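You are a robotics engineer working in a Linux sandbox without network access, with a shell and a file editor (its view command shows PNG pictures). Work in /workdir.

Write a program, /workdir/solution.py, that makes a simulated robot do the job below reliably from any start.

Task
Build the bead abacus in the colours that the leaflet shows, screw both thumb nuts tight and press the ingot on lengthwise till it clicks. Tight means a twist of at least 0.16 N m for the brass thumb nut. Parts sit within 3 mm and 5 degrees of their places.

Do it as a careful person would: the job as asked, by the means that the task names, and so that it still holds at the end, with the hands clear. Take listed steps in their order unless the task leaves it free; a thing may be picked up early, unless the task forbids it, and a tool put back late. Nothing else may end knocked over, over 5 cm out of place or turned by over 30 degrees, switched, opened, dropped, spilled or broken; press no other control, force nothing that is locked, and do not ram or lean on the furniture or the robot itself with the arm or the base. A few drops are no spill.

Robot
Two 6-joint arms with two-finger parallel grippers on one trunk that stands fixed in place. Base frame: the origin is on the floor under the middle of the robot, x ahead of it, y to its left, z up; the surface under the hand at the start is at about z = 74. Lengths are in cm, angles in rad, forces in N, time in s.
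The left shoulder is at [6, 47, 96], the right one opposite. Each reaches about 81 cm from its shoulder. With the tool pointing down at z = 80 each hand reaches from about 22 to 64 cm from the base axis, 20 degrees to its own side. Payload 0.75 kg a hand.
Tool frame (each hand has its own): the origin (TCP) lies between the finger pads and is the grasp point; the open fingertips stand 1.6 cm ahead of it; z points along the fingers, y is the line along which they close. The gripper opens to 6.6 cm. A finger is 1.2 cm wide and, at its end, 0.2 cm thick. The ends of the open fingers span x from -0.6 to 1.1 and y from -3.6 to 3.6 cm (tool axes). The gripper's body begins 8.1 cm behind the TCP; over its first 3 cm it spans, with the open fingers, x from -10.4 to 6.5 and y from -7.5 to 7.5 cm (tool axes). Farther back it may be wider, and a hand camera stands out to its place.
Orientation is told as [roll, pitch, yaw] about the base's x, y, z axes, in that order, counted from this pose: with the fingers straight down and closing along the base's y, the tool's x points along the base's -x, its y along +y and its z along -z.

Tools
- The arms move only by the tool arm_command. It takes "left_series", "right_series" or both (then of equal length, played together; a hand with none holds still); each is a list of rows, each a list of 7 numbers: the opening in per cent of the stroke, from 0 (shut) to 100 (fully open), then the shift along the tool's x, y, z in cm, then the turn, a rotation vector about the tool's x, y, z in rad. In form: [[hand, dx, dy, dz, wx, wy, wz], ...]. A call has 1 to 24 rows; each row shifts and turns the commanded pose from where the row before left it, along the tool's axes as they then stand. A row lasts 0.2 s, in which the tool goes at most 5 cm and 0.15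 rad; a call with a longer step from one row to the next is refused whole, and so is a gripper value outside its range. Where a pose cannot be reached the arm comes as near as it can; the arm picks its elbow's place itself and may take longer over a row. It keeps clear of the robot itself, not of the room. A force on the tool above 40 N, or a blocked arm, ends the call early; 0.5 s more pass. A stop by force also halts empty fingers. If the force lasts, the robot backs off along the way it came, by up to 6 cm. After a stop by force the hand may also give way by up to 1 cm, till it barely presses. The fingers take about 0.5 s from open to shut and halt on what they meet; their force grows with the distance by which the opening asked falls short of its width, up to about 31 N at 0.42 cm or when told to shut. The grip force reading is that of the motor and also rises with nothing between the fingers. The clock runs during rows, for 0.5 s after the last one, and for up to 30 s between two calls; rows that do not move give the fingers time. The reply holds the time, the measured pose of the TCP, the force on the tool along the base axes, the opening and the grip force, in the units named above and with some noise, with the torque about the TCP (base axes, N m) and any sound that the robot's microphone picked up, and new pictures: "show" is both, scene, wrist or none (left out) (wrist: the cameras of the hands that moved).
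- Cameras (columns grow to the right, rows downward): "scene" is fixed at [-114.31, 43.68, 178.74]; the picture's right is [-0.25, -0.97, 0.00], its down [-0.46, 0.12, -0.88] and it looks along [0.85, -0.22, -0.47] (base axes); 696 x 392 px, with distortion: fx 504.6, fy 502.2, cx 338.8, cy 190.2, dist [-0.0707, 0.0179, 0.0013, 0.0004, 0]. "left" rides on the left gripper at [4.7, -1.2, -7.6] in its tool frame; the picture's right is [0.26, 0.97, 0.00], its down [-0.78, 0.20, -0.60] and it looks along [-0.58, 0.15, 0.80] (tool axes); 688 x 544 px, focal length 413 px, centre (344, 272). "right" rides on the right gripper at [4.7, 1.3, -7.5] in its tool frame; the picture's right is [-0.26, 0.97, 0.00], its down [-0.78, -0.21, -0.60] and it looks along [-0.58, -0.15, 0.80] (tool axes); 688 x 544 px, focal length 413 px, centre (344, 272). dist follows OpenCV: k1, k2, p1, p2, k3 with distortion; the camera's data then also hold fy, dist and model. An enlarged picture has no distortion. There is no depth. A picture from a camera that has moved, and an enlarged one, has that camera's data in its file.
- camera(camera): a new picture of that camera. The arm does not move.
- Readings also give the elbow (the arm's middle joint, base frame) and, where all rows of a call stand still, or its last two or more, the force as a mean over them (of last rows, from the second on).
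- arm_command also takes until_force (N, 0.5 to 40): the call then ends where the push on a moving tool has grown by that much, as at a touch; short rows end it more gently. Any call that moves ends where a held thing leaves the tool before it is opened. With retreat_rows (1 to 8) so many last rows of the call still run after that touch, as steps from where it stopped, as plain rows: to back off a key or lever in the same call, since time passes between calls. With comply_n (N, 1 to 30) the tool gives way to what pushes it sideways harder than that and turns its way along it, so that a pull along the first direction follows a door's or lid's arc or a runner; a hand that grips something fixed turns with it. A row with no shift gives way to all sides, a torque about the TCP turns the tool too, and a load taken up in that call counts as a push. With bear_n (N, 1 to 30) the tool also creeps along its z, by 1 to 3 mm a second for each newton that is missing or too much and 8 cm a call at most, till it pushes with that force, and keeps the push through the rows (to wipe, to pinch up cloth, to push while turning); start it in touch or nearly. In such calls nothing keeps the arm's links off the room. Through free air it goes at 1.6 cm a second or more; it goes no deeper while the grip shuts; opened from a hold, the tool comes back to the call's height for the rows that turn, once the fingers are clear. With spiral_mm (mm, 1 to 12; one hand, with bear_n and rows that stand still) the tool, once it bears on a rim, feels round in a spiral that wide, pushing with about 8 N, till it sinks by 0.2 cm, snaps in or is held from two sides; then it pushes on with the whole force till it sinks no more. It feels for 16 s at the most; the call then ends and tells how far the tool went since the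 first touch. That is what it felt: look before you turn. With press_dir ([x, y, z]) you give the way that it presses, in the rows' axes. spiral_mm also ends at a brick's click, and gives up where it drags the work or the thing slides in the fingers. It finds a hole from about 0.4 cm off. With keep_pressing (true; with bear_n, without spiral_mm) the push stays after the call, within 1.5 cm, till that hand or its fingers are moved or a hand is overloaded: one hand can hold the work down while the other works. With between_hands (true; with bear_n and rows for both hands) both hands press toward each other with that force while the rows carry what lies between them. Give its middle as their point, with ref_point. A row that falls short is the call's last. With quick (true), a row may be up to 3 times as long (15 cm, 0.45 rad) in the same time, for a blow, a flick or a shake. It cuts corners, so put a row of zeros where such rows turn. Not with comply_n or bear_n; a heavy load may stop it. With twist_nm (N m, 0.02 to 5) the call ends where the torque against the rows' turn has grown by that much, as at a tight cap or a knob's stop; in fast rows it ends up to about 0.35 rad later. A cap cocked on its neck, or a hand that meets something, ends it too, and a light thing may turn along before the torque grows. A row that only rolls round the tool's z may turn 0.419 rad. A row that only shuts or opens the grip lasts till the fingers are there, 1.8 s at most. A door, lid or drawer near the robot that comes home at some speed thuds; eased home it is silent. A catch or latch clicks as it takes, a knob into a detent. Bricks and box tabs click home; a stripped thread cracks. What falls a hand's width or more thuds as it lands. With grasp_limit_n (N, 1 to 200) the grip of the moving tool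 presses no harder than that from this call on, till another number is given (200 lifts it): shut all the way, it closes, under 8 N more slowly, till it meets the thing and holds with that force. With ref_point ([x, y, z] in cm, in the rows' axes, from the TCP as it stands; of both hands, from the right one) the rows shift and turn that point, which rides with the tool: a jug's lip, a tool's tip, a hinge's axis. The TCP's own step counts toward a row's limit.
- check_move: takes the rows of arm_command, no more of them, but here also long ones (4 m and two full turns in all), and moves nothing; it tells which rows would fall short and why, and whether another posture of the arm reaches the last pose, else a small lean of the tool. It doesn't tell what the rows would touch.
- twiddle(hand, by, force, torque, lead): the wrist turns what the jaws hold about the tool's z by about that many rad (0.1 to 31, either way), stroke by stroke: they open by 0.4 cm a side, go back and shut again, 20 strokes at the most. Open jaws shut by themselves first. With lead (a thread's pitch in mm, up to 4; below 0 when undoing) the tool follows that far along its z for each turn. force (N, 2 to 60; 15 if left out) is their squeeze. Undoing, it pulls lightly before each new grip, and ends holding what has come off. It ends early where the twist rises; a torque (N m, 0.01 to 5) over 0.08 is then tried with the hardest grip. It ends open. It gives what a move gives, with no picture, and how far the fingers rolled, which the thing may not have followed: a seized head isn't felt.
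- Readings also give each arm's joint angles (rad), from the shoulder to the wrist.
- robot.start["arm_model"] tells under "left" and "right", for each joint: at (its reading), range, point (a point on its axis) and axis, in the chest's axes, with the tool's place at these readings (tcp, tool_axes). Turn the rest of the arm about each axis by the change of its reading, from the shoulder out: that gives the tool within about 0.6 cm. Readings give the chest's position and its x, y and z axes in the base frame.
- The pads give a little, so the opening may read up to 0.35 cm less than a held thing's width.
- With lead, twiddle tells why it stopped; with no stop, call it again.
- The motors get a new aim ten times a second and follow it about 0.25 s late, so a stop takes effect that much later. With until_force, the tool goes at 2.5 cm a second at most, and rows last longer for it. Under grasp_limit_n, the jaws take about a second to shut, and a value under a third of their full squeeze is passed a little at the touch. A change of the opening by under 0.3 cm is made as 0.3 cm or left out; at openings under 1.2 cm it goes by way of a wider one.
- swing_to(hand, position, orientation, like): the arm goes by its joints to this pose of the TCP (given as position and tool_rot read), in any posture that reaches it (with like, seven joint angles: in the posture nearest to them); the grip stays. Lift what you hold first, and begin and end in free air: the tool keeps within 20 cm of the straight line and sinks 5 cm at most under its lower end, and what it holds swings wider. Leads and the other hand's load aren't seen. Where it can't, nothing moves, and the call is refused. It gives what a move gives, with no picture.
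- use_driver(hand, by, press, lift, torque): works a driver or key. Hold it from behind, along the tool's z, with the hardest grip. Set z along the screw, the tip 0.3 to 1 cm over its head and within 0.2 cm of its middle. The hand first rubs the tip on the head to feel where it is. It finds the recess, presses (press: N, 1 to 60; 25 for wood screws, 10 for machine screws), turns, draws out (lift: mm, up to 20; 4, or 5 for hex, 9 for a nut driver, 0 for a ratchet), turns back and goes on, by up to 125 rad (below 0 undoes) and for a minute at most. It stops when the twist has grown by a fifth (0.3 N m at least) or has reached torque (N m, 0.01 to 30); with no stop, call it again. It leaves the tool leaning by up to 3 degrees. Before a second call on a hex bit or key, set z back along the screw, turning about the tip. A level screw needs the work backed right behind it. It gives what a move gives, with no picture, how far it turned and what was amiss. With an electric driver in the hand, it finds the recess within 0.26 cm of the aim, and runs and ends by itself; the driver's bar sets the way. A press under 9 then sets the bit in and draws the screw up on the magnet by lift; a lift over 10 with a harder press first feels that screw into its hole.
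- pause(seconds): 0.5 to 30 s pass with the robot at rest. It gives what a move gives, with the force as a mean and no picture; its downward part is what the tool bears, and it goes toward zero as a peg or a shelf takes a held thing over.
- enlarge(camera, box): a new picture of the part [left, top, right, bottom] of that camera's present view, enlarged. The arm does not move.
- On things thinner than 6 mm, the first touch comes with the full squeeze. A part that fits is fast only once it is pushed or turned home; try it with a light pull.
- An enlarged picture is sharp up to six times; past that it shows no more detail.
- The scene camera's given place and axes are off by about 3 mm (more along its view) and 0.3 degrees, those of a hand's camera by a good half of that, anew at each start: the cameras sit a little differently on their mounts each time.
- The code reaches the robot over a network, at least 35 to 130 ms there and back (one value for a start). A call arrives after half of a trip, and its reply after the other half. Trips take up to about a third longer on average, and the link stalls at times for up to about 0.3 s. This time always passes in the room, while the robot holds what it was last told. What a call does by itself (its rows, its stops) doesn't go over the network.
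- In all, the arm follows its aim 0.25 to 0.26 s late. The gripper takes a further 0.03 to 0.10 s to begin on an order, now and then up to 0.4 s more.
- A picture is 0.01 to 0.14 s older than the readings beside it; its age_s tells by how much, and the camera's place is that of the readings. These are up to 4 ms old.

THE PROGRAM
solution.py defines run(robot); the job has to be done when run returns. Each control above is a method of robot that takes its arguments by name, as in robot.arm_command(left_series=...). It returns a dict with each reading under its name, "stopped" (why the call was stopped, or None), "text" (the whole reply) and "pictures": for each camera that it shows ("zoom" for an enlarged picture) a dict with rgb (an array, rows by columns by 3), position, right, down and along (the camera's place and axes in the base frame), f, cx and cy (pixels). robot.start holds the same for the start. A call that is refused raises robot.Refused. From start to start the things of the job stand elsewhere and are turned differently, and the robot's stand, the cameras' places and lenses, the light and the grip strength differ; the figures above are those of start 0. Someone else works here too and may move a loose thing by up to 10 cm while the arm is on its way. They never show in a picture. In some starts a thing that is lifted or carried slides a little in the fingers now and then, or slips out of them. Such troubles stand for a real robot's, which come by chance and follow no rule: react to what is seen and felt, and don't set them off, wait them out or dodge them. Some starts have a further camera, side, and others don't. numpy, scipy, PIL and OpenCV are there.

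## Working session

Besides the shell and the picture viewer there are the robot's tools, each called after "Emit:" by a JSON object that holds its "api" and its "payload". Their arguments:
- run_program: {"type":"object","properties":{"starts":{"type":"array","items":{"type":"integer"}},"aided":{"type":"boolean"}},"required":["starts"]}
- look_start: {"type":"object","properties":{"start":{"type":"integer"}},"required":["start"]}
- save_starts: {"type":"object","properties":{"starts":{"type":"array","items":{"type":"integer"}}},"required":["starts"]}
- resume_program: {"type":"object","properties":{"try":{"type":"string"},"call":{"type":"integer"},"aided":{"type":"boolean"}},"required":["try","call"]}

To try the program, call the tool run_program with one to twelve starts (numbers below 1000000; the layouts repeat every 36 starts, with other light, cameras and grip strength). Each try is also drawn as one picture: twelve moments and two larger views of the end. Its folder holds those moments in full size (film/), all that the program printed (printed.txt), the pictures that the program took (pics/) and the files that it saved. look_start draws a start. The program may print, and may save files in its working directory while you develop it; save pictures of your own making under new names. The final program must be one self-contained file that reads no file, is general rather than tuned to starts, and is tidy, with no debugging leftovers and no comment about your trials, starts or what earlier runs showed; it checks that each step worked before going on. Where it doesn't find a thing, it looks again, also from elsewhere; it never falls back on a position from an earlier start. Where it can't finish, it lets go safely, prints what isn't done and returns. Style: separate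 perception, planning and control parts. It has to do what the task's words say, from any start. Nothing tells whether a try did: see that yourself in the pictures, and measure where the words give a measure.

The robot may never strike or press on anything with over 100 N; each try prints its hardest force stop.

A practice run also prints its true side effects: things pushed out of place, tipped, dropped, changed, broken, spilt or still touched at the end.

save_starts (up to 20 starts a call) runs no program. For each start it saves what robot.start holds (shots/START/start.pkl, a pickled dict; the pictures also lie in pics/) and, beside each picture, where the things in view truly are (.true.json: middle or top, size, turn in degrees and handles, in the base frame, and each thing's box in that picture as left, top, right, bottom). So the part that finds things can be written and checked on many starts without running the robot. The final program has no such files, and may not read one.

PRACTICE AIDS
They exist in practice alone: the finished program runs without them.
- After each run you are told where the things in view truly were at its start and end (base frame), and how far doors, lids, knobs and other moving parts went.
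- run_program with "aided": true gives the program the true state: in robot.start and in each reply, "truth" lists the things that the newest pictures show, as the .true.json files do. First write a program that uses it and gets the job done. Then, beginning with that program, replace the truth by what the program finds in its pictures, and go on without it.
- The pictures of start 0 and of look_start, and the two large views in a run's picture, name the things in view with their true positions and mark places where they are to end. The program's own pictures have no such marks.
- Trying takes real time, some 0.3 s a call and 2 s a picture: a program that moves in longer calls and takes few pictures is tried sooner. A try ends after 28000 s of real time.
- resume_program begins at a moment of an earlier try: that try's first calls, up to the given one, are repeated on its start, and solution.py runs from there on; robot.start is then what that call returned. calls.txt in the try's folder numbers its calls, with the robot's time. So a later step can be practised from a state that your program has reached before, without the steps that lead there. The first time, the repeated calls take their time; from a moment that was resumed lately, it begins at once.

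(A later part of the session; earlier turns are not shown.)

```bash
cd /workdir && cat src/g_planning.py
```

```text
# ---------------------------------------------------------------- planning: room to move


def hand_balls(sign, opening):
    """Balls (x, y, z, radius) that enclose a hand with a little to spare, in its tool frame."""
    balls = [(x, y, -9.3, 2.2) for x in (-1.9, 1.9) for y in np.linspace(-6.1, 6.1, 6)]
    balls += [(5.3, -1.3 * sign, -8.4, 2.2), (4.0, 0, -11.5, 2.6)]
    balls += [(x, 0, -12.6, 3.5) for x in (-9, -6, -3)] + [(0, 0, z, 4.2) for z in (-13.5, -17, -20)]
    for z in (1.3, 0.6, -0.3, -1.4, -2.8, -4.4, -6.2):
        half_width, half_thick = 0.7 + 0.28 * (1.6 - z), 0.12 + 0.17 * (1.6 - z)
        balls += [(i * (half_width - half_thick), j * (opening / 2 + half_thick), z, half_thick + 0.15)
                  for i in (-1, 0, 1) for j in (-1, 1)]
    return np.array(balls)


def part_balls(kind, held):
    """The same for a part with the pose `held` in the tool frame."""
    length, width, height = SIZE[kind]
    radius = min(width / 2, 1.5)
    centres = grid(*(np.linspace(radius - size / 2, size / 2 - radius, int(size / 2))
                     for size in (length, width)), [height / 2])
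    if kind == "foot":
        centres = np.vstack([centres, grid(RODS + POSTS, [0], [5, 8, 11, 14, 16.5])])
    return np.insert(apply(held, centres), 3, radius, axis=1)


def forearm_points(elbow, wrist):
    return wrist[..., None, :] + np.linspace(0.15, 0.75, 4)[:, None] * (elbow - wrist)[..., None, :]


def swept_rings(model, q):
    """The room, with some to spare, of an arm whose upright hand turns: (centre, reach, radius)."""
    elbow, wrist, tool = model.links(q)
    rings = {(z, round(np.hypot(x, y), 1), radius) for x, y, z, radius in hand_balls(1, 4.0)}
    return ([(tool[:3, 3] - z * UP, reach, radius + 1.5) for z, reach, radius in rings]
            + [(point, 0.0, 5.5) for point in forearm_points(elbow, wrist)])


DECK_EDGE = 17.6         # the robot's own deck overhangs the table up to this x


class Room:
    """What an arm has to keep clear of: upright prisms, rings, the leaflet and strange things."""
    OWN_BODY = [(upright(0, 0, 78), (2 * DECK_EDGE, 130, 5.5), 0.0),
                (upright(6, 47, 0), (17, 17, 100), 8.5), (upright(6, -47, 0), (17, 17, 100), 8.5)]

    def __init__(self, scene, without=None, foot=None, girth=0.0, rings=()):
        """`foot` puts the foot elsewhere; a `girth` boxes in all that is to be built on it."""
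        self.scene, self.rings = scene, rings
        self.foot = foot = scene.foot.pose if foot is None else foot
        parts = [part for part in scene.parts if part is not without]
        self.prisms = list(self.OWN_BODY)
        if without is not scene.foot:
            parts += [Part("foot", foot)] + [Part(p.kind, foot @ p.pose) for p in scene.mounted]
            pins = [(x, 0.3, top) for x, top in PIN_TOP.items()]
            pins += [(x, *step) for x in POSTS for step in ((1.05, BEAM_SEAT), (0.62, RAIL_SEAT))]
            self.prisms += [(foot @ upright(x, 0, 0), (2 * radius, 2 * radius, top), radius)
                            for x, radius, top in pins]
        if girth:
            self.prisms.append((foot, (2 * POSTS[1] + girth + 1, girth, PIN_TOP[0]), 0.0))
        self.prisms += [(part.pose, SIZE[part.kind], corner_of(part.kind)) for part in parts]

    def clearance(self, model, q, balls, over_table=False):
        """The least gap, up to 3 cm, that the hand and forearm leave at each row of angles."""
        elbow, wrist, tool = model.links(q)
        points = np.concatenate([apply(tool, balls[:, :3]), forearm_points(elbow, wrist)], 1)
        radii = np.append(balls[:, 3], [4.0] * 4)
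        gap = (apply(inv(self.scene.leaflet), points) @ LEAFLET.planes[:, :3].T
               + LEAFLET.planes[:, 3]).max(-1) - 0.7
        height = points[..., 2] - self.scene.table
        cells = Plan.cell(points[..., :2])
        for top, distance in self.scene.to_clutter.items():
            gap = np.minimum(gap, np.hypot(distance[cells], np.maximum(height - top, 0)))
        if over_table:
            gap = np.minimum(gap, height)
        for centre, reach, radius in self.rings:
            aside = np.maximum(norm(points[..., :2] - centre[:2], axis=-1) - reach, 0)
            gap = np.minimum(gap, np.hypot(aside, points[..., 2] - centre[2]) - radius)
        for T, size, corner in self.prisms:
            past = np.maximum(np.abs(points[..., 2] - T[2, 3] - size[2] / 2) - size[2] / 2, 0)
            near = past < radii + 3
            aside = outline_gap(points[near][:, :2], T, size, corner)
            gap[near] = np.minimum(gap[near], np.hypot(np.maximum(aside, 0), past[near]))
        return np.minimum((gap - radii).min(1), 3.0)

    def strain(self, model, tools, balls, want=1.2):
        """A cost for each series of tool poses: endless if one is out of reach or collides.

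        A series that begins where something has gone wrong before costs more.
        """
        q = model.inverse(tools)
        cost = np.full(tools.shape[:-3], np.inf)
        usable = model.comfortable(q).all(-1)
        if usable.any():
            q = q[usable]
            gap = self.clearance(model, q.reshape(-1, 6), balls).reshape(q.shape[:2]).min(1)
            awkward = ((q[..., 3] / 0.8) ** 2 + (q[..., 5] / 2.6) ** 4
                       + 300 * np.maximum(q[..., 1] - 1.12, 0) ** 2
                       + 10 * np.maximum(0.95 - q[..., 2], 0) ** 2
                       + 5 * np.maximum(0.7 - q[..., 4], 0) ** 2).max(1)
            cost[usable] = np.where(gap > 0, awkward + 4 * np.maximum(1 - gap / want, 0) ** 2, np.inf)
        for miss in self.scene.misses:
            off = inv(miss) @ tools[..., 0, :, :]
            alike = off[..., 0, 0] * (norm(off[..., :3, 3], axis=-1) < 2)
            cost += 4 * (alike > 0.8) + 2 * (alike > 0.997)
        return cost

    def route(self, model, start, goal, balls):
        """The shortest clear way by a few via points, as joint angles; None if there is none."""
        def drawn_back(q, heights, pulls):
            T = model.forward(q)
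            inward = np.append((model.shoulder - T[:3, 3])[:2], 0)
            shifts = [UP * (z - T[2, 3]) + inward / norm(inward) * pull
                      for z, pull in product(heights, pulls) if z > T[2, 3] + 1]
            found = model.inverse(shifted(T, np.reshape(shifts, (-1, 3))))
            return [[via] for via in found if model.comfortable(via) and abs(via[5] - q[5]) < 1]

        def raised(q):
            """The shoulder alone lifts the hand, which leans it but is never out of reach."""
            return [[q - lift * np.eye(6)[1]] for lift in (0.15, 0.3, 0.45, 0.6)]

        def length(way):
            return sum(np.abs((b - a) * [50, 50, 35, 25, 25, 15]).max() + 4 for a, b in zip(way, way[1:]))

        def is_clear(a, b, spare):
            """Near its ends a way may be as narrow as these are; elsewhere it has room to spare."""
            key = a.tobytes() + b.tobytes()
            if key not in known:
                q = np.linspace(a, b, int(length([a, b]) / 1.5))
                known[key] = model.forward(q)[:, :3, 3], self.clearance(model, q, balls, True)
            places, gaps = known[key]
            allowed = [gap - 0.3 + spare * norm(places - end, axis=1) / 13 for gap, end in ends]
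            return (gaps >= np.minimum(np.minimum(*allowed), spare)).all()

        both = np.array([start, goal])
        ends = list(zip(self.clearance(model, both, balls, True), model.forward(both)[:, :3, 3]))
        heights, known = self.scene.table + np.array([8, 14, 21, 25, 30]), {}
        first, last = ([[]] + drawn_back(q, heights, (0, 5, 12)) for q in both)
        middle = [[]] + drawn_back((start + goal) / 2, heights[2:], (0, 10, 20))
        choices = (first, middle, last), (first + raised(start), middle, last + raised(goal))
        for spare, vias in product((2.0, 1.2, 0.6), choices):
            for way in sorted(([start, *a, *b, *c, goal] for a, b, c in product(*vias)), key=length):
                if all(is_clear(a, b, spare) for a, b in zip(way, way[1:])):
                    return way[1:]
        return None


# ---------------------------------------------------------------- planning: grasps and moves

TURNS = rad(np.arange(0, 360, 15))
LOOK_BACK = 6.0                 # how far the hand stands back from a part to look at it
LIFT = 4.0                      # how far a part is lifted before it is carried
GIRTH, SAFE_GIRTH = 3.0, 4.2    # the abacus's thickness, and that with room for a misplaced foot
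PAD_MIDDLE = 0.3                # along the tool's x; round things are held most surely there
STROKE = (-2.8, 2.6)            # the wrist's roll at the start and the end of a stroke on a nut
TOPPLE = rad(42)                # a bar that is let go with this lean falls flat
GRIP_HEIGHTS = {"nut": (0.9, 0.45), "ingot": (1.5, 0.9), "foot": (15.6, 14.5),    # of the grip, of the tips
                **dict.fromkeys(ON_EDGE, (2.0, 1.4))}


def steps_for(rows):
    """The building steps, each a list of slots: parts with their poses in the foot's frame."""
    heights = [FOOT_SIZE[2] + 1.6 * level for level in range(4)] + [BEAM_SEAT + SIZE["beam"][2]]
    *lower, upper = ([Part(colour, upright(x, 0, z)) for colour, x in zip(row, RODS)]
                     for row, z in zip(rows, heights))
    return [*lower, [Part("beam", upright(0, 0, BEAM_SEAT))], upper,
            [Part("rail", upright(0, 0, RAIL_SEAT))],
            [Part("nut", upright(x, 0, RAIL_TOP)) for x in POSTS],
            [Part("ingot", upright(0, 0, RAIL_TOP))]]


def grip_width(kind):
    return 0.56 if kind == "foot" else SIZE[kind][1] - 0.1


def opening_for(kind):
    """How far the fingers open to go round a part."""
    return grip_width(kind) + (1.5 if kind in ROUND else 1.9)


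def grasps(kind, tilts, offsets=(0,), skews=(0,), across=0.0):
    """Ways to hold a part: its poses in the tool frame as it lies and once gripped, and costs.

    The grip is `offsets` along the part from its middle, and `across` the pads from the tool's axis.
    """
    height, tips = GRIP_HEIGHTS.get(kind, (0.9, 0.3))
    tilt, offset, skew = grid(rad(tilts), offsets, rad(skews)).T
    along = 1.6 + (tips - height + 0.6 * np.abs(np.sin(tilt)) - across * np.sin(tilt)) / np.cos(tilt)
    on_pads = pose(np.outer(along, [0, 0, 1]) + [across, 0, 0])
    lying, gripped = (on_pads @ inv(pose(np.outer(offset, [1, 0, 0]) + UP * height, tool_axes(yaw, tilt)))
                      for yaw in (skew, skew * (kind not in BARS)))
    liked = rad(15) if kind in COLOURS else 0.0
    askew = (skew != 0) & (kind != "foot")
    return lying, gripped, ((tilt - liked) / 0.5) ** 2 + (offset / 4) ** 2 + 5.0 * askew


def toppling_holds(kind):
    """Grasps of a bar on edge, which count it as gripped in the place that it will fall over into."""
    lying, _, cost = grasps(kind, (-15, 0, 10, 20, 28, 35), (-7.5, -4, 0, 4, 7.5))
    _, thickness, height = SIZE[kind]
    falls = [pose([0, side * height / 2, 0.1], about(0, side * TOPPLE)) @ pose([0, side * thickness / 2, 0])
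             for side in (-1, 1)]
    gripped = np.vstack([lying @ inv(fall) for fall in falls])
    balls = np.vstack([hand_balls(sign, opening_for(kind)) for sign in (-1, 1)])
    lowest = (apply(inv(gripped), balls[:, :3])[..., 2] - balls[:, 3]).min(1)
    return np.vstack([lying, lying]), gripped, np.where(lowest > -0.1, np.tile(cost, 2), np.inf)


def holds(kind, for_fitting):
    """The grasps for a job. Just to move a part, the hand may lean more and grip it off its middle."""
    if kind in ON_EDGE and not for_fitting:
        return toppling_holds(kind)
    if for_fitting and kind in COLOURS:
        return grasps(kind, (-15, 0, 10, 20, 30), across=PAD_MIDDLE)
    if for_fitting:
        return grasps(kind, (0, 10) if kind == "rail" else (0,))
    return grasps(kind, (-35, -25, -15, 0, 10, 20, 28, 35, 41, 46, 50),
                  (-7.5, -4, 0, 4, 7.5) if kind in BARS else (0,),
                  (0,) if kind in ROUND else range(0, 180, 15) if kind == "foot" else (-18, 0, 18),
                  across=PAD_MIDDLE * (kind in SMALL))


def tool_poses(kind, T, held):
    """The tool's poses with a part at T: by hold, and by the turns that leave the part alike."""
    turns = TURNS if kind in ROUND else np.array([0, np.pi])
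    return T @ pose(R=about(2, turns)) @ inv(held)[:, None]


def backed_off(tool, distance):
    return shifted(tool, -distance * tool[..., :3, 2])


def lifted(tool):
    """Where the tool takes a part from the table: up, and out from under the deck."""
    return shifted(tool, LIFT * UP + np.maximum(DECK_EDGE + 4 - tool[..., :1, 3], 0) * [1, 0, 0])


def tip_of(slot):
    """The height in the foot of the first pin that a part meets on the way to this slot."""
    return PIN_TOP[slot.pose[0, 3]]


def release_height(slot):
    """The height in the foot at which a part's underside is when it is left to itself."""
    return tip_of(slot) - 1.4 if slot.kind in COLOURS else slot.pose[2, 3] + 0.2


def over_pin(slot, foot, height, tool, held):
    """The tool pose, turned like `tool`, that has the held part at this height on the slot's pin."""
    yaw = yaw_of(inv(foot) @ tool @ held)
    yaw -= 0.0 if slot.kind in ROUND else wrap(yaw, np.pi)
    return foot @ upright(slot.pose[0, 3], 0, height, yaw) @ inv(held)


def cheapest(tools, cost):
    """For each hold the best turn: its tool pose and its cost."""
    best = cost.argmin(1)
    return tools[np.arange(len(best)), best], cost.min(1)


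def picks(arm, part, held, room):
    """For each hold the tool pose in which to pick a part up or set it down, and its cost."""
    tools = tool_poses(part.kind, part.pose, held)
    way = [backed_off(tools, d) for d in (0, 1.5, 3.5, LOOK_BACK)] + [lifted(tools)]
    balls = hand_balls(arm.sign, opening_for(part.kind))
    return cheapest(tools, room.strain(arm.model, np.stack(way, -3), balls))


def fittings(arm, slot, held, room):
    """For each hold the tool pose with the part's underside at its pin's tip, and its cost.

    For a nut the camera should see the abacus from the side, and the wrist have room to turn.
    """
    tools = tool_poses(slot.kind, room.foot @ upright(slot.pose[0, 3], 0, tip_of(slot)), held)
    way = [shifted(tools, UP * dz) for dz in (0, 3.5, release_height(slot) - tip_of(slot))]
    balls = hand_balls(arm.sign, grip_width(slot.kind) + 0.8)
    cost = room.strain(arm.model, np.stack(way, -3), balls, want=0.7)
    if slot.kind == "nut":
        rolled = np.nan_to_num(arm.model.inverse(tools)[..., 5] * arm.model.signs[5])
        cost += 8 * (tools[..., :3, 0] @ room.foot[:3, 0]) ** 2 + 10 * np.maximum(rolled - 0.8, 0) ** 2
    return cheapest(tools, cost)


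def steadying(arm, room):
    """The tool pose in which to hold the rail's end, clear of the other hand's rings, and its cost."""
    held = grasps("rail", (-40, -33, -26, -19, 19, 26, 33, 40), (-8.5, 8.5))[0]
    tools, cost = picks(arm, Part("rail", room.foot @ upright(0, 0, RAIL_SEAT)), held, room)
    return tools[cost.argmin()], cost.min()


@dataclass
class Task:
    """Pick a part with this tool pose, then fit it in `slot`, or let go at `drop` to have it at `goal`."""
    cost: float
    arm: object
    part: Part
    tool: np.ndarray
    slot: Part = None
    drop: np.ndarray = None
    goal: np.ndarray = None


def cheapest_task(tasks):
    return min((task for task in tasks if task.cost < np.inf), key=lambda task: task.cost, default=None)


class Planner:
    """Decides which arm takes which part next, and where it puts it."""

    def __init__(self, arms, scene, slots):
        self.arms, self.scene = arms, scene
        self.slots = [slot for slot in slots if slot not in scene.mounted]

    def fittings(self, arm, slot, foot):
        """An arm's tool poses and costs for a slot; for a nut, the other has to steady the abacus."""
        held, _, cost = holds(slot.kind, for_fitting=True)
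        tools, end = fittings(arm, slot, held, Room(self.scene, foot=foot))
        if slot.kind == "nut" and end[0] < np.inf:
            rings = swept_rings(arm.model, arm.model.inverse(shifted(tools[0], -0.5 * UP)))
            end += steadying(arm.partner, Room(self.scene, foot=foot, rings=rings))[1]
        return tools, cost + end

    def plan_fitting(self, slots, parts, foot, busy=None, girth=0.0):
        """The easiest way to put one of the parts straight into one of the slots."""
        tasks = []
        for arm, kind in product(self.arms, dict.fromkeys(part.kind for part in parts)):
            held = holds(kind, for_fitting=True)[0]
            ends = [(slot, self.fittings(arm, slot, foot)[1]) for slot in slots if slot.kind == kind]
            for part in (part for part in parts if ends and part.kind == kind):
                tools, start = picks(arm, part, held, Room(self.scene, part, foot, girth))
                for slot, end in ends:
                    total = start + end + 2.0 * (arm is not busy)
                    tasks.append(Task(total.min(), arm, part, tools[total.argmin()], slot))
        return cheapest_task(tasks)

    def plan_regrip(self, slot, seen):
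        """How to grip a part that stands on its pin with the pose `seen`, but isn't fastened."""
        part, tasks = Part(slot.kind, self.scene.foot.pose @ seen), []
        for arm in self.arms:
            (tool,), (cost,) = self.fittings(arm, slot, self.scene.foot.pose)
            tasks.append(Task(cost, arm, part, shifted(tool, UP * (seen[2, 3] - tip_of(slot))), slot))
        return cheapest_task(tasks)

    def plan_carry(self, part, goals, is_useful=lambda goal: True):
        """A way to carry a part to one of the first goals that are any use."""
        lying, gripped, cost = holds(part.kind, for_fitting=False)
        room = Room(self.scene, without=part)
        starts = {arm: picks(arm, part, lying, Room(self.scene) if part.kind == "foot" else room)
                  for arm in self.arms}
        tasks = []
        for goal in goals:
            for arm, (tools, start) in starts.items():
                usable = np.flatnonzero(start < np.inf)
                if len(usable) and norm(goal[:2, 3] - arm.model.shoulder[:2]) < 74:
                    drops, end = picks(arm, Part(part.kind, goal), gripped[usable], room)
                    total = (cost + start)[usable] + end
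                    best = total.argmin()
                    if total[best] < np.inf and is_useful(goal):
                        tasks.append(Task(total[best], arm, part, tools[usable[best]],
                                          drop=drops[best], goal=goal))
            if len(tasks) >= 8:
                break
        return cheapest_task(tasks)

    def fitters(self, slot, foot):
        """The arms that can fill a slot with the foot at this pose, each with its cost per hold."""
        costs = {arm: self.fittings(arm, slot, foot)[1] for arm in self.arms}
        return {arm: cost for arm, cost in costs.items() if cost.min() < np.inf}

    def spots(self, part, arms, foot, away_from=()):
        """Free poses on the table within easy reach of one of the arms, nearest first."""
        scene = self.scene
        yaws = [0.0] if part.kind in ROUND else TURNS[:12:2]
        x, y, yaw = grid(np.arange(24, 56, 2.0), np.arange(-50, 51, 2.0), yaws).T
        poses = pose(np.stack([x, y, np.full_like(x, scene.table)], 1), about(2, yaw))
        points = apply(poses, np.insert(Part(part.kind, np.eye(4)).outline, 2, 0, axis=1))
        xy = points[..., :2]
        reach = np.min([norm(poses[:, :2, 3] - arm.model.shoulder[:2], axis=1) for arm in arms], 0)
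        gaps = [other.gap(xy) - 2.0 for other in scene.parts if other is not part]
        gaps += [other.gap(xy) - 6.0 for other in away_from]
        if part is not scene.foot:
            gaps += [Part("foot", T).gap(xy) - 4.0 for T in (foot, scene.foot.pose)]
        gaps += [distance[Plan.cell(xy)] - 3.0 for distance in (scene.to_edge, *scene.to_clutter.values())]
        gaps += [-apply(inv(scene.leaflet), points)[..., 1] - 5.0]
        way = norm(poses[:, :2, 3] - part.xy, axis=1)
        free = (np.min(gaps, (0, 2)) > 0) & (reach > 27) & (reach < 57) & (way > 2)
        return poses[free][(way + 0.8 * np.abs(reach - 42))[free].argsort()][:300]

    def plan_nearer(self, part, slots, foot, away_from=()):
        """A carry after which the part can go straight into one of the slots."""
        ends = {}
        for slot in (slot for slot in slots if slot.kind == part.kind):
            for arm, cost in self.fitters(slot, foot).items():
                ends[arm] = np.minimum(cost, ends.get(arm, np.inf))
        if not ends:
            return None
        held, room = holds(part.kind, for_fitting=True)[0], Room(self.scene, part, foot, SAFE_GIRTH + 0.6)

        def is_useful(goal):
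            return any((picks(arm, Part(part.kind, goal), held, room)[1] + cost).min() < cost.min() + 4
                       for arm, cost in ends.items())

        return self.plan_carry(part, self.spots(part, ends, foot, away_from), is_useful)

    def plan_supply(self, slots, busy):
        """Fit a part if one lies right; else bring one to where it does, or make room round one."""
        foot, parts = self.scene.foot.pose, self.scene.parts
        wanted = [part for part in parts if any(part.kind == slot.kind for slot in slots)]
        task = self.plan_fitting(slots, wanted, foot, busy)
        for part in wanted:
            task = task or self.plan_nearer(part, slots, foot)
        for part, other in product(wanted, parts):
            if other is not part and other.gap(part.outline).min() < 4:
                task = task or self.plan_nearer(other, self.slots, foot, away_from=[part])
        return task

    def serves(self, site):
        """Whether with the foot there either arm can fill each slot, and one at least those on top."""
        kinds = {(slot.kind not in COLOURS and slot.kind, slot.pose[0, 3]): slot for slot in self.slots}
        return all(len(self.fitters(slot, site)) > (slot.kind not in FASTENED) for slot in kinds.values())

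    def in_the_way(self, site):
        """The parts that lie on a site, or so near that the foot would box them in."""
        gaps = {part: Part("foot", site).gap(part.outline).min() for part in self.scene.parts}
        margin, girth = (-np.inf, GIRTH) if site is self.scene.foot.pose else (1.5, SAFE_GIRTH)
        return [part for part in sorted(gaps, key=gaps.get) if gaps[part] < margin
                or gaps[part] < 10 and not self.plan_fitting(self.slots, [part], site, girth=girth)]

    def sites(self):
        """Poses for the foot between the arms, first those where little has to be cleared away."""
        scene = self.scene

        def cost(site):
            foot = Part("foot", site)
            crowd = sum(np.clip(1.3 - foot.gap(part.outline).min() / 5, 0, 1) for part in scene.parts)
            return crowd + ((site[0, 3] - 29) / 3) ** 2 + (site[1, 3] / 2.5) ** 2

        def is_free(site):
            cells = Plan.cell(Part("foot", site).outline)
            return min(scene.to_edge[cells].min() - 2, scene.to_clutter[3.0][cells].min() - 1) > 0

        sites = [upright(x, y, scene.table, yaw)
                 for x, y, yaw in grid(np.arange(27, 39), [-2, 0, 2], rad([80, 90, 100]))]
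        return filter(self.serves, [scene.foot.pose, *sorted(filter(is_free, sites), key=cost)])

    def plan_siting(self):
        """The next carry on the way to having the foot at a good site; None if there is none to do."""
        foot, stuck = self.scene.foot, []
        for site in islice(self.sites(), 10):
            blocking = self.in_the_way(site)
            if not blocking and site is foot.pose:
                return None
            tasks = ((self.plan_nearer(part, self.slots, site) for part in blocking) if blocking
                     else [self.plan_carry(foot, [site])])
            if task := next(filter(None, tasks), None):
                return task
            stuck = stuck or [Part("foot", site), *blocking]
        return self.plan_carry(foot, self.spots(foot, self.arms, foot.pose, stuck))

    def next_task(self, step, busy):
        """What to do next for the slots of this step; None if nothing can be done."""
        slots, foot = [slot for slot in step if slot in self.slots], self.scene.foot.pose
        for bar in (part for part in self.scene.parts if part.kind in ON_EDGE):
            flat = Part(ON_EDGE[bar.kind], bar.pose)
            if task := self.plan_carry(bar, self.spots(flat, self.arms, foot)):
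                return task
        if self.scene.mounted:
            return self.plan_supply(slots, busy) or self.plan_siting()
        return self.plan_siting() or self.plan_supply(slots, busy)


# ---------------------------------------------------------------- planning: where to look from

ROUND_OF_VIEWS = [(29, 16, 106, -8, -19, 6), (33, 38, 108, 19, -25, 34), (55, 30, 113, 106, -40, 15),
                  (51, 45, 104, -75, -25, 25), (37, 39, 111, -105, -27, 1), (24, 36, 108, -72, -22, 0)]
PARKED = (30, 45, 104, -30, 0, 0)


def station(arm, x, y, z, heading, tilt, roll):
    """A tool pose of the left arm, given in cm and degrees, or its mirror image for the right."""
    return pose([x, arm.sign * y, z], tool_axes(*rad([arm.sign * heading, tilt, arm.sign * roll])))


def round_of_views(arm, count):
    """Poses that show the table on this arm's side; each further round looks from elsewhere."""
    change = [(0, 0, 0, 0, 0, 0), (1, -5, 1, 12, 4, -15), (-1, 3, 1, -12, 2, 20)][count % 3]
    tools = np.array([station(arm, *np.add(place, change)) for place in ROUND_OF_VIEWS])
    return tools[arm.model.comfortable(arm.model.inverse(tools))]


def shown(arm, tools, marks, in_hand):
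    """For each tool pose, which marks are in the picture and not behind the shapes in the hand."""
    local = apply(inv(tools), marks).reshape(-1, 3)
    lens = Camera(arm.first_picture, arm.mount)
    visible = lens.inside(lens.project(local), 15) & ~lens.hidden(local, in_hand, margin=0.3)
    return visible.reshape(len(tools), -1)


def plan_look(arms, scene, marks, facings, distances, bodies, tried):
    """An arm and its pose to see marks from about one of the directions, past the given bodies.

    It keeps away from the camera places that have been `tried`.
    """
    R = tool_axes(*grid(TURNS, rad(np.arange(-30, 61, 15)), rad([-45, 0, 45])).T)
    options = []
    for (rank, arm), distance in product(enumerate(arms), distances):
        sight = [-1.5, 0, 12] - arm.mount[:3, 3]
        sight = R @ sight / norm(sight)
        eyes = marks.mean(0) - distance * sight
        tools = pose(eyes - R @ arm.mount[:3, 3], R)
        visible = shown(arm, tools, marks, [(finger_shape(FULL_OPENING), np.eye(4))])
        cost = (Room(scene).strain(arm.model, tools[:, None], hand_balls(arm.sign, FULL_OPENING), want=3)
                + (np.arccos((-sight @ np.transpose(facings)).max(1) * 0.999) / 0.5) ** 2 + 1.5 * rank
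                + sum(6 * np.exp(-(norm(eyes - eye, axis=1) / 12) ** 2) for eye in tried)
                + np.where(tools[:, 2, 3] < scene.table + 12, np.inf, 0))
        for k in (cost - 10 * visible.mean(1)).argsort()[:20]:
            clear = ~Camera(arm.first_picture, tools[k] @ arm.mount).hidden(marks, bodies)
            options.append((cost[k] - 10 * (visible[k] & clear).mean(), arm, tools[k]))
    cost, arm, tool = min(options, key=lambda option: option[0])
    return (arm, tool) if cost < np.inf else None


def plan_sighting(arm, scene, slot, tool, held, tried):
    """A pose above the pins, turned like `tool`, in which they show past the held part."""
    shifts = grid([-4, -2, 0, 2], [-5, -3.5, -2, 0, 2, 3.5, 5], [2.0, 3.5, 5.0, 7.0])
    level = about(2, yaw_of(tool))
    tools = shifted(tool, shifts @ level.T + UP * (max(PIN_TOP.values()) - tip_of(slot)))
    marks = np.array([[x, 0, top - depth] for depth in (0, 2, 6) for x, top in PIN_TOP.items()])
    worth = np.repeat([2.0, 0.7, 0.7], len(PIN_TOP)) * (1 + 2 * (marks[:, 0] == slot.pose[0, 3]))
    marks = apply(scene.foot.pose, marks)
    in_hand = [(finger_shape(grip_width(slot.kind)), np.eye(4)), (SHAPES[slot.kind], held)]
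    cost = (Room(scene).strain(arm.model, tools[:, None], hand_balls(arm.sign, grip_width(slot.kind)))
            + 0.5 * norm(shifts, axis=1) - shown(arm, tools, marks, in_hand) @ worth
            + sum(4 * np.exp(-(norm(tools[:, :3, 3] - T[:3, 3], axis=1) / 2) ** 2) for T in tried))
    return tools[cost.argmin()] if cost.min() < np.inf else None
```

```bash
cd /workdir && cat src/c_shapes.py src/e_finding.py src/j_job.py
```

```text
# ---------------------------------------------------------------- the kit's shapes
# Every part has its origin in the middle of its underside and its length along x.


class Solid:
    """A convex body, given by its corners."""

    def __init__(self, corners):
        self.corners = np.asarray(corners, float)
        planes = ConvexHull(self.corners).equations
        self.planes = planes[np.unique(planes.round(3), axis=0, return_index=True)[1]]

    def hides(self, eye, points, margin=0.0):
        """Whether the body, grown by `margin`, lies between the eye and each point."""
        normal = self.planes[:, :3]
        outside = normal @ eye + self.planes[:, 3] - margin
        rate = (points - eye) @ normal.T
        with np.errstate(divide="ignore", invalid="ignore"):
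            cut = -outside / rate
        enter = np.where(rate < 0, cut, 0).max(1)
        leave = np.where(rate >= 0, cut, 1).min(1)
        return np.maximum(enter, 0) < np.minimum(leave, 0.995)


@dataclass
class Shape:
    """Convex bodies, and closed lines on upward faces (holes, rims) that show as edges."""
    solids: list
    rims: list = field(default_factory=list)


def circle(radius, z, x=0.0, count=24):
    angle = np.arange(count) * 2 * np.pi / count
    return np.stack([x + radius * np.cos(angle), radius * np.sin(angle), np.full(count, z)], 1)


def turned(profile, x=0.0, count=24):
    return Solid(np.vstack([circle(radius, z, x, count) for radius, z in profile]))


def rectangle(length, width, z):
    return np.array([[i * length / 2, j * width / 2, z]
                     for i, j in ((1, 1), (-1, 1), (-1, -1), (1, -1))])


def bar_shape(length, width, height, holes):
    top = rectangle(length, width, height)
    return Shape([Solid(np.vstack([rectangle(length, width, 0), top]))],
                 [circle(radius, height, x) for x, radius in holes])


RODS = (-4.4, 0.0, 4.4)
POSTS = (-8.3, 8.3)
PIN_TOP = {-8.3: 17.4, -4.4: 16.4, 0.0: 17.4, 4.4: 16.4, 8.3: 17.4}
FOOT_SIZE = (20.5, 7.5, 2.4)
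BEAM_SEAT, RAIL_SEAT, RAIL_TOP = 10.6, 15.2, 16.6
FULL_OPENING = 6.6

COLOURS = ("red", "green", "white", "yellow")
BARS = ("beam", "rail")
ROUND = (*COLOURS, "nut")
SMALL = (*ROUND, "ingot")
FASTENED = ("nut", "ingot")
SIZE = {"nut": (2.3, 2.3, 2.2), "ingot": (4.0, 2.6, 2.4), "foot": FOOT_SIZE,
        "beam": (19.6, 2.7, 1.2), "rail": (20.5, 3.0, 1.4),
        **{colour: (2.8, 2.8, 1.6) for colour in COLOURS}}


def corner_of(kind):
    return 1.1 if kind in SMALL else 0.0


def bead_shape():
    side = [(0.85, 0.0), (1.24, 0.18), (1.39, 0.45)]
    return Shape([turned(side + [(radius, 1.6 - z) for radius, z in side], count=32)],
                 [circle(0.35, 1.45)])


def nut_shape():
    return Shape([turned([(1.15, 0.0), (1.15, 1.25), (0.87, 1.7), (0.5, 2.07), (0.05, 2.2)])])


def ingot_shape():
    rim = circle(1.0, 0.0, count=32)
    rim = rim * [1.96, 1.31, 0] + (1.61 + 0.57 * rim[:, :1] ** 2) * UP
    return Shape([Solid(np.vstack([rim, circle(1.05, 1.1)])), turned([(0.93, 0.0), (1.05, 1.1)])])


def foot_shape():
    solids = [Solid(np.vstack([rectangle(*FOOT_SIZE[:2], 0), rectangle(*FOOT_SIZE)]))]
    for x, top in PIN_TOP.items():
        root = RAIL_SEAT if x in POSTS else FOOT_SIZE[2]
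        solids.append(turned([(0.29, root), (0.29, top - 0.25), (0.16, top)], x, 16))
    for x in POSTS:
        solids += [turned([(1.05, FOOT_SIZE[2]), (1.05, BEAM_SEAT)], x),
                   turned([(0.645, BEAM_SEAT), (0.645, RAIL_SEAT - 0.15), (0.52, RAIL_SEAT)], x)]
    return Shape(solids)


SHAPES = {"nut": nut_shape(), "ingot": ingot_shape(), "foot": foot_shape(),
          "beam": bar_shape(*SIZE["beam"], [(x, 0.36) for x in RODS] + [(x, 0.7) for x in POSTS]),
          "rail": bar_shape(*SIZE["rail"], [(x, 0.36) for x in RODS + POSTS]),
          **dict.fromkeys(COLOURS, bead_shape())}

# A bar that has dropped may stand on its edge; it then counts as a kind of its own.
EDGEWISE = "edgewise "
ON_EDGE = {EDGEWISE + kind: kind for kind in BARS}
SIZE.update({name: np.take(SIZE[kind], [0, 2, 1]) for name, kind in ON_EDGE.items()})
SHAPES.update({name: bar_shape(*SIZE[name], []) for name in ON_EDGE})


# The leaflet's origin is in the middle of its lower front edge; it leans back along y.
SHEET_SIZE = (42.1, 30.4)
SHEET = pose(R=about(0, rad(60.4)))
SHEET_CORNERS = apply(SHEET, rectangle(*SHEET_SIZE, 0) + [0, SHEET_SIZE[1] / 2, 0])
SHEET_SHAPE = Shape([Solid([*SHEET_CORNERS, [0, 10, 13]])])
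LEAFLET = Solid([*SHEET_CORNERS, [-21, 21, 0], [21, 21, 0]])


def finger_shape(opening):
    """Both fingers in the tool frame."""
    corners = np.array([[0.85, -0.015, 1.53], [-0.15, -0.015, 1.53], [0.756, 0.195, 1.755],
                        [-2.707, 0.696, -5.5], [-2.707, 2.5, -5.5],
                        [2.236, 3.291, -5.5], [2.236, 0.5, -5.5]]) + [0, opening / 2, 0]
    return Shape([Solid(corners), Solid(corners * [1, -1, 1])])
# ---------------------------------------------------------------- perception: finding parts

TINTS = {"red": ((2.0, 0.17, -1.6), (1.2, 0.04, -0.9)),         # from matt to glaring
         "green": ((-0.38, -0.16, 0.44), (-0.16, -0.07, 0.33)),
         "white": ((0.35, -0.03, 0.62), (0.16, 0.05, 0.25)),
         "yellow": ((0.5, -2.0, 0.38), (0.24, -0.55, 0.28)),
         "nut": ((0.52, -1.25, -0.65), (0.37, -0.8, -0.6)),
         "ingot": ((0.66, -2.0, -0.1), (0.63, -1.1, -0.17)),
         "beam": ((0.52, -0.38, 0.38), (0.2, -0.19, 0.35)),
         "rail": ((0.85, -0.22, -0.55), (0.31, 0.0, 0.15)),
         "table": ((-0.1, 0.03, -1.2), (0.0, 0.0, 0.1))}


@dataclass(eq=False)
class Part:
    kind: str
    pose: np.ndarray

    @property
    def xy(self):
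        return self.pose[:2, 3]

    @property
    def middle(self):
        return apply(self.pose, UP * SIZE[self.kind][2] / 2)

    @property
    def outline(self):
        """Points close together on its footprint."""
        length, width, _ = SIZE[self.kind]
        local = grid(np.linspace(-length / 2, length / 2, int(length) + 1),
                     np.linspace(-width / 2, width / 2, int(width) + 1), [0.0])
        return apply(self.pose, local)[:, :2]

    def gap(self, xy):
        return outline_gap(xy, self.pose, SIZE[self.kind], corner_of(self.kind))


def on_table(shift, turn=0.0):
    """The freedom of something that lies flat."""
    return np.array([shift, shift, 0, 0, 0, turn])


def tint_gaps(tints, kinds):
    """How far each tint lies from the range of each of these materials."""
    scale = np.array([0.07, 0.08, 0.2])
    matt, glaring = (np.array([TINTS[kind][end] for kind in kinds]) / scale for end in (0, 1))
    off, span = np.clip(tints, -2, 2)[..., None, :] / scale - matt, glaring - matt
    share = np.clip((off * span).sum(-1) / (span**2).sum(-1), 0, 1)
    return norm(off - share[..., None] * span, axis=-1)


def material(views, body, kinds=tuple(TINTS)):
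    """Which material shows where the body should be; None if that can't be seen."""
    tints = np.vstack([view.tint[view.silhouette([body], -2) & view.open] for view in views])
    if len(tints) < 30:
        return None
    return kinds[tint_gaps(np.median(tints.astype(float), 0), kinds).argmin()]


class Plan:
    """Views laid over one another on one level, as if seen from straight above."""
    CELL = 0.3
    XY = np.stack(np.meshgrid(np.arange(10, 88, CELL), np.arange(-72, 72, CELL), indexing="ij"), -1)

    def __init__(self, views, z, tall=()):
        points = np.dstack([self.XY, np.full(self.XY.shape[:2], z)])
        seen, bare = np.zeros((2, *self.XY.shape[:2]))
        for view in views:
            pixels = view.project(points)
            steep = norm(self.XY - view.eye[:2], axis=-1) < 1.4 * (view.eye[2] - z)
            unhidden = np.uint8(view.open & ~view.silhouette(tall, 3))
            shown = steep & view.inside(pixels) & (view.sample(unhidden, pixels) > 0)
            seen += shown
            bare += shown * view.sample(np.float32(view.bare), pixels)
        self.bare = bare > 0.3 * seen
        self.covered = (seen > 0) & ~self.bare

    @classmethod
    def cell(cls, xy):
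        index = np.rint((np.asarray(xy) - cls.XY[0, 0]) / cls.CELL).astype(int)
        return tuple(np.moveaxis(np.clip(index, 0, np.subtract(cls.XY.shape[:2], 1)), -1, 0))

    @classmethod
    def distance_to(cls, cells):
        return cv2.distanceTransform(np.uint8(~cells), cv2.DIST_L2, 5) * cls.CELL

    def search(self, size, yaws, least, corner=0.0):
        """Places (x, y, yaw) where that outline is covered with bare table round it, best first."""
        steps = np.arange(-(reach := int((norm(size[:2]) / 2 + 1.5) / self.CELL)), reach + 1)
        patch = np.stack(np.meshgrid(steps, steps, indexing="ij"), -1) * self.CELL
        evidence = np.float32(self.covered) - self.bare
        best, best_yaw = np.full((2, *evidence.shape), -2.0)
        for yaw in yaws:
            gap = outline_gap(patch, upright(0, 0, 0, yaw), size, corner)
            inner, band = gap < -0.3, (gap > 0.6) & (gap < 1.3)
            score = cv2.filter2D(evidence, -1, inner / inner.sum() - band / band.sum(),
                                 borderType=cv2.BORDER_CONSTANT)
            score = cv2.GaussianBlur(score, (0, 0), 0.8)
            best_yaw[score > best] = yaw
            best = np.maximum(best, score)
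        places = []
        while best.max() > least and len(places) < 40:
            peak = np.unravel_index(best.argmax(), best.shape)
            places.append((*self.XY[peak], best_yaw[peak]))
            taken = upright(*self.XY[peak], 0, best_yaw[peak])
            best[outline_gap(self.XY, taken, size, corner) < 0.9] = -2
        return places


def fit_small_part(view, kind, place):
    """How a bead, a nut or the ingot best fits the picture near a place on the table."""
    yaws = np.arange(4) * np.pi / 4 if kind == "ingot" else [0.0]
    freedom = on_table(0.5, 0.5 * (kind == "ingot"))
    return max((fit_pose(view, SHAPES[kind], upright(*place, yaw), freedom, spread=3) for yaw in yaws),
               key=lambda fit: fit.support)


def spot_small_parts(view, table):
    """The beads, nuts and ingots that one view shows."""
    parts = []
    for x, y, _ in Plan([view], table + 0.9).search((2.4, 2.4), [0.0], 1.1, corner=1.2):
        kind = material([view], (SHAPES["nut"], upright(x, y, table - 0.2)))
        if kind == "nut":           # the ingot's shaded stem looks the same, but its bowl doesn't
            bowl = (SHAPES["ingot"], fit_small_part(view, "ingot", (x, y, table)).pose)
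            kind = "ingot" if material([view], bowl) == "ingot" else "nut"
        if kind in SMALL and (fit := fit_small_part(view, kind, (x, y, table))).support > 0.55:
            parts.append(Part(kind, fit.pose))
    return parts


def camera_mount(pictures, told_mount):
    """The camera's true place on the gripper, from where it sees the open fingers."""
    freedom = np.array([0.1, 0.1, 0.15, 0.003, 0.003, 0.003])
    fits = [fit_pose(View(picture, told_mount), finger_shape(FULL_OPENING), np.eye(4), freedom,
                     spread=14) for picture in pictures]
    good = np.array([fit.pose for fit in fits if fit.support > max(f.support for f in fits) - 0.05])
    turn = np.median(rotation_vector(good[:, :3, :3]), 0)
    return inv(pose(np.median(good[:, :3, 3], 0), rotation(turn))) @ told_mount


def calibrate(shots, table):
    """Joint offsets for which all the pictures agree on where the small parts lie.

    A shot is (arm model, camera mount, joint readings, view). Returns the offsets by arm
    model, or None if the pictures have too little in common.
    """
    models = list(dict.fromkeys(shot[0] for shot in shots))
    seen = [(i, part) for i, shot in enumerate(shots) for part in spot_small_parts(shot[3], table)]
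    if len(seen) < 20:
        return None
    source, kinds = np.array([i for i, _ in seen]), np.array([part.kind for _, part in seen])
    rays = np.array([apply(inv(shots[i][3].frame), part.middle) for i, part in seen])
    levels = np.array([part.middle[2] for _, part in seen])
    first, second = np.nonzero((kinds[:, None] == kinds) & (source[:, None] < source))
    noise = np.hypot(*norm(rays, axis=1)[[first, second]]) / 250
    likely = np.tile(rad([1.0, 1.0, 1.0, 2.5, 1.0, 2.5]), len(models))

    def gaps(offsets):
        by_model = dict(zip(models, offsets.reshape(-1, 6)))
        frames = np.array([model.forward(q + by_model[model]) @ mount
                           for model, mount, q, _ in shots])[source]
        ways = np.einsum("nij,nj->ni", frames[:, :3, :3], rays)
        spots = frames[:, :2, 3] + ways[:, :2] * ((levels - frames[:, 2, 3]) / ways[:, 2])[:, None]
        return spots[first] - spots[second]

    offsets = np.zeros(len(likely))
    for scale in np.geomspace(3.0, 0.4, 16):
        miss = gaps(offsets)
        slope = np.stack([(gaps(offsets + step) - miss).ravel() / 1e-5
                          for step in 1e-5 * np.eye(len(offsets))], 1)
        match = np.exp(-0.5 * (miss**2).sum(1) / scale**2)
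        weight = np.repeat(match / (noise**2 + (scale - 0.4) ** 2) / 3, 2)
        offsets -= np.linalg.solve((slope.T * weight) @ slope + np.diag(likely**-2),
                                   (slope.T * weight) @ miss.ravel() + offsets / likely**2)
    matched = np.concatenate([source[first[match > 0.3]], source[second[match > 0.3]]])
    if min(sum(shots[i][0] is model for i in matched) for model in models) < 25:
        return None
    return dict(zip(models, offsets.reshape(-1, 6)))
# ---------------------------------------------------------------- the job

TABLE = 74.0
KIT_SIZE = 20           # loose parts: fifteen beads, beam, rail, two nuts and the ingot
PATIENCE = 6            # attempts in a row that may get no further
UNUSABLE_DATA = (ValueError, IndexError, ArithmeticError, cv2.error)    # raised by a hopeless picture
STEP_NAMES = ["the first row of beads", "the second row of beads", "the third row of beads",
              "the fourth row of beads", "the beam", "the upper row of beads", "the top rail",
              "the thumb nuts", "the ingot"]


class Job:
    def __init__(self, robot):
        self.arms = [Arm(robot, side) for side in ("left", "right")]
        self.arms[0].partner, self.arms[1].partner = self.arms[::-1]
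        self.busy = None            # the one arm that isn't parked
        self.scene = None
        self.steps = None
        self.steps_done = 0
        self.rounds = 0
        self.calibrated = False

    def hand(self, arm):
        """This arm's hand, with the other one out of its way."""
        if self.busy is not arm:
            self.park()
        self.busy = arm
        return Hand(arm, self.scene)

    def park(self):
        if arm := self.busy:
            Hand(arm, self.scene).park()
            self.busy = None

    def look(self, marks, facings, distances, bodies, tried):
        """A view of the marks from a place that hasn't been tried."""
        arms = sorted(self.arms, key=lambda arm: arm is not self.busy)
        plan = plan_look(arms, self.scene, marks, facings, distances, bodies, tried)
        if plan is None:
            raise Setback("there is no place to look from")
        arm, tool = plan
        hand = self.hand(arm)
        arm.opening = FULL_OPENING
        hand.travel(tool)
        view = arm.view()
        tried.append(view.eye)
        return view

    # taking stock

    def take_round(self):
        """Pictures of the whole table, as (arm, picture, joint readings)."""
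        shots = []
        for arm in self.arms:
            arm.opening = FULL_OPENING
            arm.swing(station(arm, *PARKED))
        for arm in self.arms:
            for tool in round_of_views(arm, self.rounds):
                arm.move(tool, speed=1.0)
                shots.append((arm, *arm.snapshot()))
            arm.move(station(arm, *PARKED), speed=1.0)
        self.rounds += 1
        return shots

    def calibrate(self, shots):
        for arm in self.arms:
            arm.mount = camera_mount([picture for a, picture, _ in shots if a is arm], arm.told_mount)
        offsets = calibrate([(arm.model, arm.mount, q, arm.view_of(picture, q))
                             for arm, picture, q in shots], TABLE)
        for arm in self.arms if offsets else ():
            arm.offsets = offsets[arm.model]
        self.calibrated = offsets is not None

    def survey(self):
        """Finds all things afresh; looks again from elsewhere while any is missing."""
        self.park()
        shots, known = [], self.scene
        for _ in range(2):
            shots += self.take_round()
            if not self.calibrated:
                self.calibrate(shots)
            views = [arm.view_of(picture, q) for arm, picture, q in shots]
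            leaflet = known.leaflet if self.steps else find_leaflet(views, TABLE)
            foot = find_foot(views, TABLE)
            if not self.calibrated or leaflet is None or foot is None:
                continue
            self.scene = Scene(views, TABLE, leaflet, foot, known)
            if len(self.scene.parts) + len(self.scene.mounted) >= KIT_SIZE:
                break
        if self.scene is known:
            raise Setback("the kit and its leaflet aren't to be seen")

    def read_steps(self):
        """Reads the leaflet, till all rows are clear and agree with the beads on the table."""
        scene, sights, tried = self.scene, [], []
        unread, beads = BEAD_STEPS, Counter(part.kind for part in scene.parts if part.kind in COLOURS)
        for _ in range(6):
            marks = on_sheet(scene.leaflet, np.vstack([unread + [side, 0] for side in (-5, 0, 4)]))
            view = self.look(marks, [(scene.leaflet @ SHEET)[:3, 2]], (32, 40),
                             [(scene.shape_of(scene.foot), scene.foot.pose)], tried)
            if (leaflet := locate_leaflet(view, scene.leaflet)) is not None:
                sights.append((view, leaflet))
                scene.leaflet = upright(*leaflet[:2, 3], scene.table, yaw_of(leaflet))
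            rows = read_leaflet(sights)
            if all(rows) and not beads - Counter(sum(rows, ())):
                self.steps = steps_for(rows)
                return
            unread = BEAD_STEPS if all(rows) else BEAD_STEPS[[row is None for row in rows]]
        raise Setback("the leaflet can't be read")

    def inspect(self, slots):
        """The poses in the foot of the parts that show on these slots' pins, from one side or another."""
        scene, seen, tried = self.scene, {}, []
        for _ in range(3):
            unsure = [slot for slot in slots if slot not in seen or not is_seated(slot, seen[slot])]
            if not unsure:
                break
            foot = scene.foot.pose
            marks = np.vstack([apply(foot @ slot.pose, rectangle(*SIZE[slot.kind]) * [0.6, 0.6, 1])
                               for slot in unsure])
            facings = [foot[:3, :3] @ [0, side * 0.7, 0.7] for side in (-1, 1)]
            view = self.look(marks, facings, (20, 27), [(scene.shape_of(scene.foot, slots), foot)], tried)
            foot = locate_foot(view, scene, foot)
            if foot is not None:
                scene.place_foot(foot)
                found = {slot: locate_mounted(view, scene, foot, slot) for slot in unsure}
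                seen.update({slot: T for slot, T in found.items() if T is not None})
        return seen

    # building

    def planner(self):
        return Planner(self.arms, self.scene, sum(self.steps, []))

    def take_up(self, step):
        """Finds out whether parts that are missing from the table have got onto their pins."""
        scene = self.scene
        missing = (Counter(slot.kind for slot in self.planner().slots)
                   - Counter(ON_EDGE.get(part.kind, part.kind) for part in scene.parts))
        slots = [slot for slot in step if slot not in scene.mounted and slot.kind in missing]
        for slot, seen in self.inspect(slots).items():
            if slot.kind in FASTENED and (task := self.planner().plan_regrip(slot, seen)):
                self.hand(task.arm).refasten(task)
                self.inspect([slot])
            elif slot.kind not in FASTENED and is_seated(slot, seen):
                scene.mounted.append(slot)

    def build_step(self, step):
        for _ in range(25):
            if all(slot in self.scene.mounted for slot in step):
                break
            task = self.planner().next_task(step, self.busy)
            if task is None:
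                raise Setback("a part is missing or out of reach")
            self.hand(task.arm).perform(task)
            if task.part is self.scene.foot or task.part.kind in ON_EDGE:
                self.survey()
            elif task.slot and task.slot.kind == "nut":
                self.inspect([task.slot])
        seen = self.inspect(step)
        amiss = [slot for slot in step if slot not in seen or not is_seated(slot, seen[slot])]
        if amiss:
            self.scene.mounted[:] = [slot for slot in self.scene.mounted if slot not in amiss]
            raise Setback("not all parts show in their places")

    def stand_clear(self):
        """Lets go of whatever is in the hand, and parks the arm."""
        if self.busy:
            hand = Hand(self.busy, self.scene)
            hand.let_go(room=0.8 * (self.busy.opening == 0))
            hand.rise(LIFT)
        self.park()

    @property
    def progress(self):
        return self.steps_done + (len(self.scene.mounted) if self.scene else 0)

    def attempt(self):
        """Takes stock and builds on from where the work stands."""
        self.stand_clear()
        self.survey()
        if self.steps is None:
            self.read_steps()
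        for step in self.steps[self.steps_done:]:
            self.take_up(step)
            self.build_step(step)
            self.steps_done += 1
        self.park()


def run(robot):
    job, furthest, patience = Job(robot), 0, PATIENCE
    while patience:
        try:
            job.attempt()
            print("The abacus is built.")
            return
        except (Setback, *UNUSABLE_DATA) as setback:
            print("Setback:", setback)
        patience = PATIENCE if job.progress > furthest else patience - 1
        furthest = max(furthest, job.progress)
    with suppress(Setback, *UNUSABLE_DATA):
        job.stand_clear()
    print("Not done:", ", ".join(STEP_NAMES[job.steps_done:]) or "parking the arms")
```

```bash
cd /workdir && ls runs/042_start959788/pics/*.png | xargs -n1 basename | awk -F_ '$1>560' | sort -n | tr '\n' ' '; cat tmp/mont3.py
```

```text
562_left.png 565_left.png 568_left.png 571_left.png 576_left.png 579_right.png 584_right.png 587_right.png 590_right.png 593_right.png 598_right.png 600_right.png 604_right.png 608_right.png 611_right.png 617_right.png 619_right.png 621_right.png 624_right.png 627_right.png 631_right.png 633_right.png 635_right.png 639_right.png 642_right.png 647_right.png 649_right.png 652_right.png 655_right.png 658_right.png 663_right.png 665_right.png 667_right.png 682_left.png 684_left.png 687_left.png 690_left.png 692_left.png 694_left.png 697_right.png 699_right.png 701_right.png 704_right.png 706_right.png 708_right.png 711_left.png 715_left.png 719_left.png 722_left.png 730_left.png 734_left.png 737_right.png 746_left.png 748_left.png 755_left.png 757_left.png 764_left.png 766_left.png 774_left.png 776_left.png 786_left.png 788_left.png 794_left.png 796_left.png 802_left.png 804_left.png 813_left.png 815_left.png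 827_left.png 830_right.png 834_right.png 837_right.png 840_right.png 845_right.png 847_right.png 849_right.png 852_right.png 855_right.png 860_right.png 862_right.png 864_right.png 868_right.png 871_right.png 876_right.png 878_right.png 880_right.png 883_right.png 886_right.png 893_right.png 895_right.png 898_right.png 913_left.png 915_left.png 917_left.png 920_left.png 922_left.png 924_left.png 927_right.png 929_right.png 931_right.png 934_right.png 936_right.png 938_right.png 942_right.png 946_right.png 949_right.png 952_right.png 957_right.png 959_right.png 961_right.png 964_right.png 967_right.png 973_right.png 975_right.png 977_right.png 980_right.png 983_right.png 987_right.png 989_right.png 991_right.png 995_right.png 999_right.png 1006_right.png 1008_right.png 1010_right.png 1024_left.png 1026_left.png 1028_left.png 1031_left.png 1033_left.png 1035_left.png 1038_right.png 1040_right.png 1042_right.png 1045_right.png 1047_right.png 1050_right.png 1053_right.png 1057_right.png 1065_left.png 1067_left.png 1069_left.png 1072_left.png 1074_left.png 1076_left.png 1079_right.png 1081_right.png 1083_right.png 1086_right.png 1088_right.png 1090_right.png 1093_right.png 1097_right.png 1102_right.png 1105_right.png 1109_right.png 1111_right.png 1113_right.png 1116_right.png 1119_right.png 1124_right.png 1126_right.png 1128_right.png 1131_right.png 1134_right.png 1138_right.png 1140_right.png 1142_right.png 1145_right.png 1148_right.png 1154_right.png 1156_right.png 1159_right.png 1175_left.png 1177_left.png 1179_left.png 1182_left.png 1184_left.png 1186_left.png 1189_right.png 1191_right.png 1193_right.png 1196_right.png 1198_right.png 1200_right.png 1203_right.png 1207_right.png 1211_right.png 1214_right.png 1219_right.png 1223_right.png 1224_right.png 1239_left.png 1241_left.png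 1243_left.png 1246_left.png 1248_left.png 1250_left.png 1253_right.png 1255_right.png 1257_right.png 1260_right.png 1262_right.png 1264_right.png 1267_right.png 1271_right.png 1287_left.png 1289_left.png 1291_left.png 1294_left.png 1296_left.png 1298_left.png 1301_right.png 1303_right.png 1305_right.png 1308_right.png 1310_right.png 1312_right.png 1315_right.png 1319_right.png import sys,cv2,numpy as np
out=sys.argv[1]; files=sys.argv[2:]; cols=4 if len(files)>6 else min(3,len(files)); W,H=(480,380) if len(files)>6 else (640,506)
M=np.zeros((H*((len(files)+cols-1)//cols),W*cols,3),np.uint8)
for i,f in enumerate(files):
    im=cv2.resize(cv2.imread(f),(W,H),interpolation=cv2.INTER_AREA); cv2.putText(im,f.split('/')[-1],(4,14),0,.45,(0,255,255),1)
    M[(i//cols)*H:(i//cols+1)*H,(i%cols)*W:(i%cols+1)*W]=im
cv2.imwrite(out,M)
```

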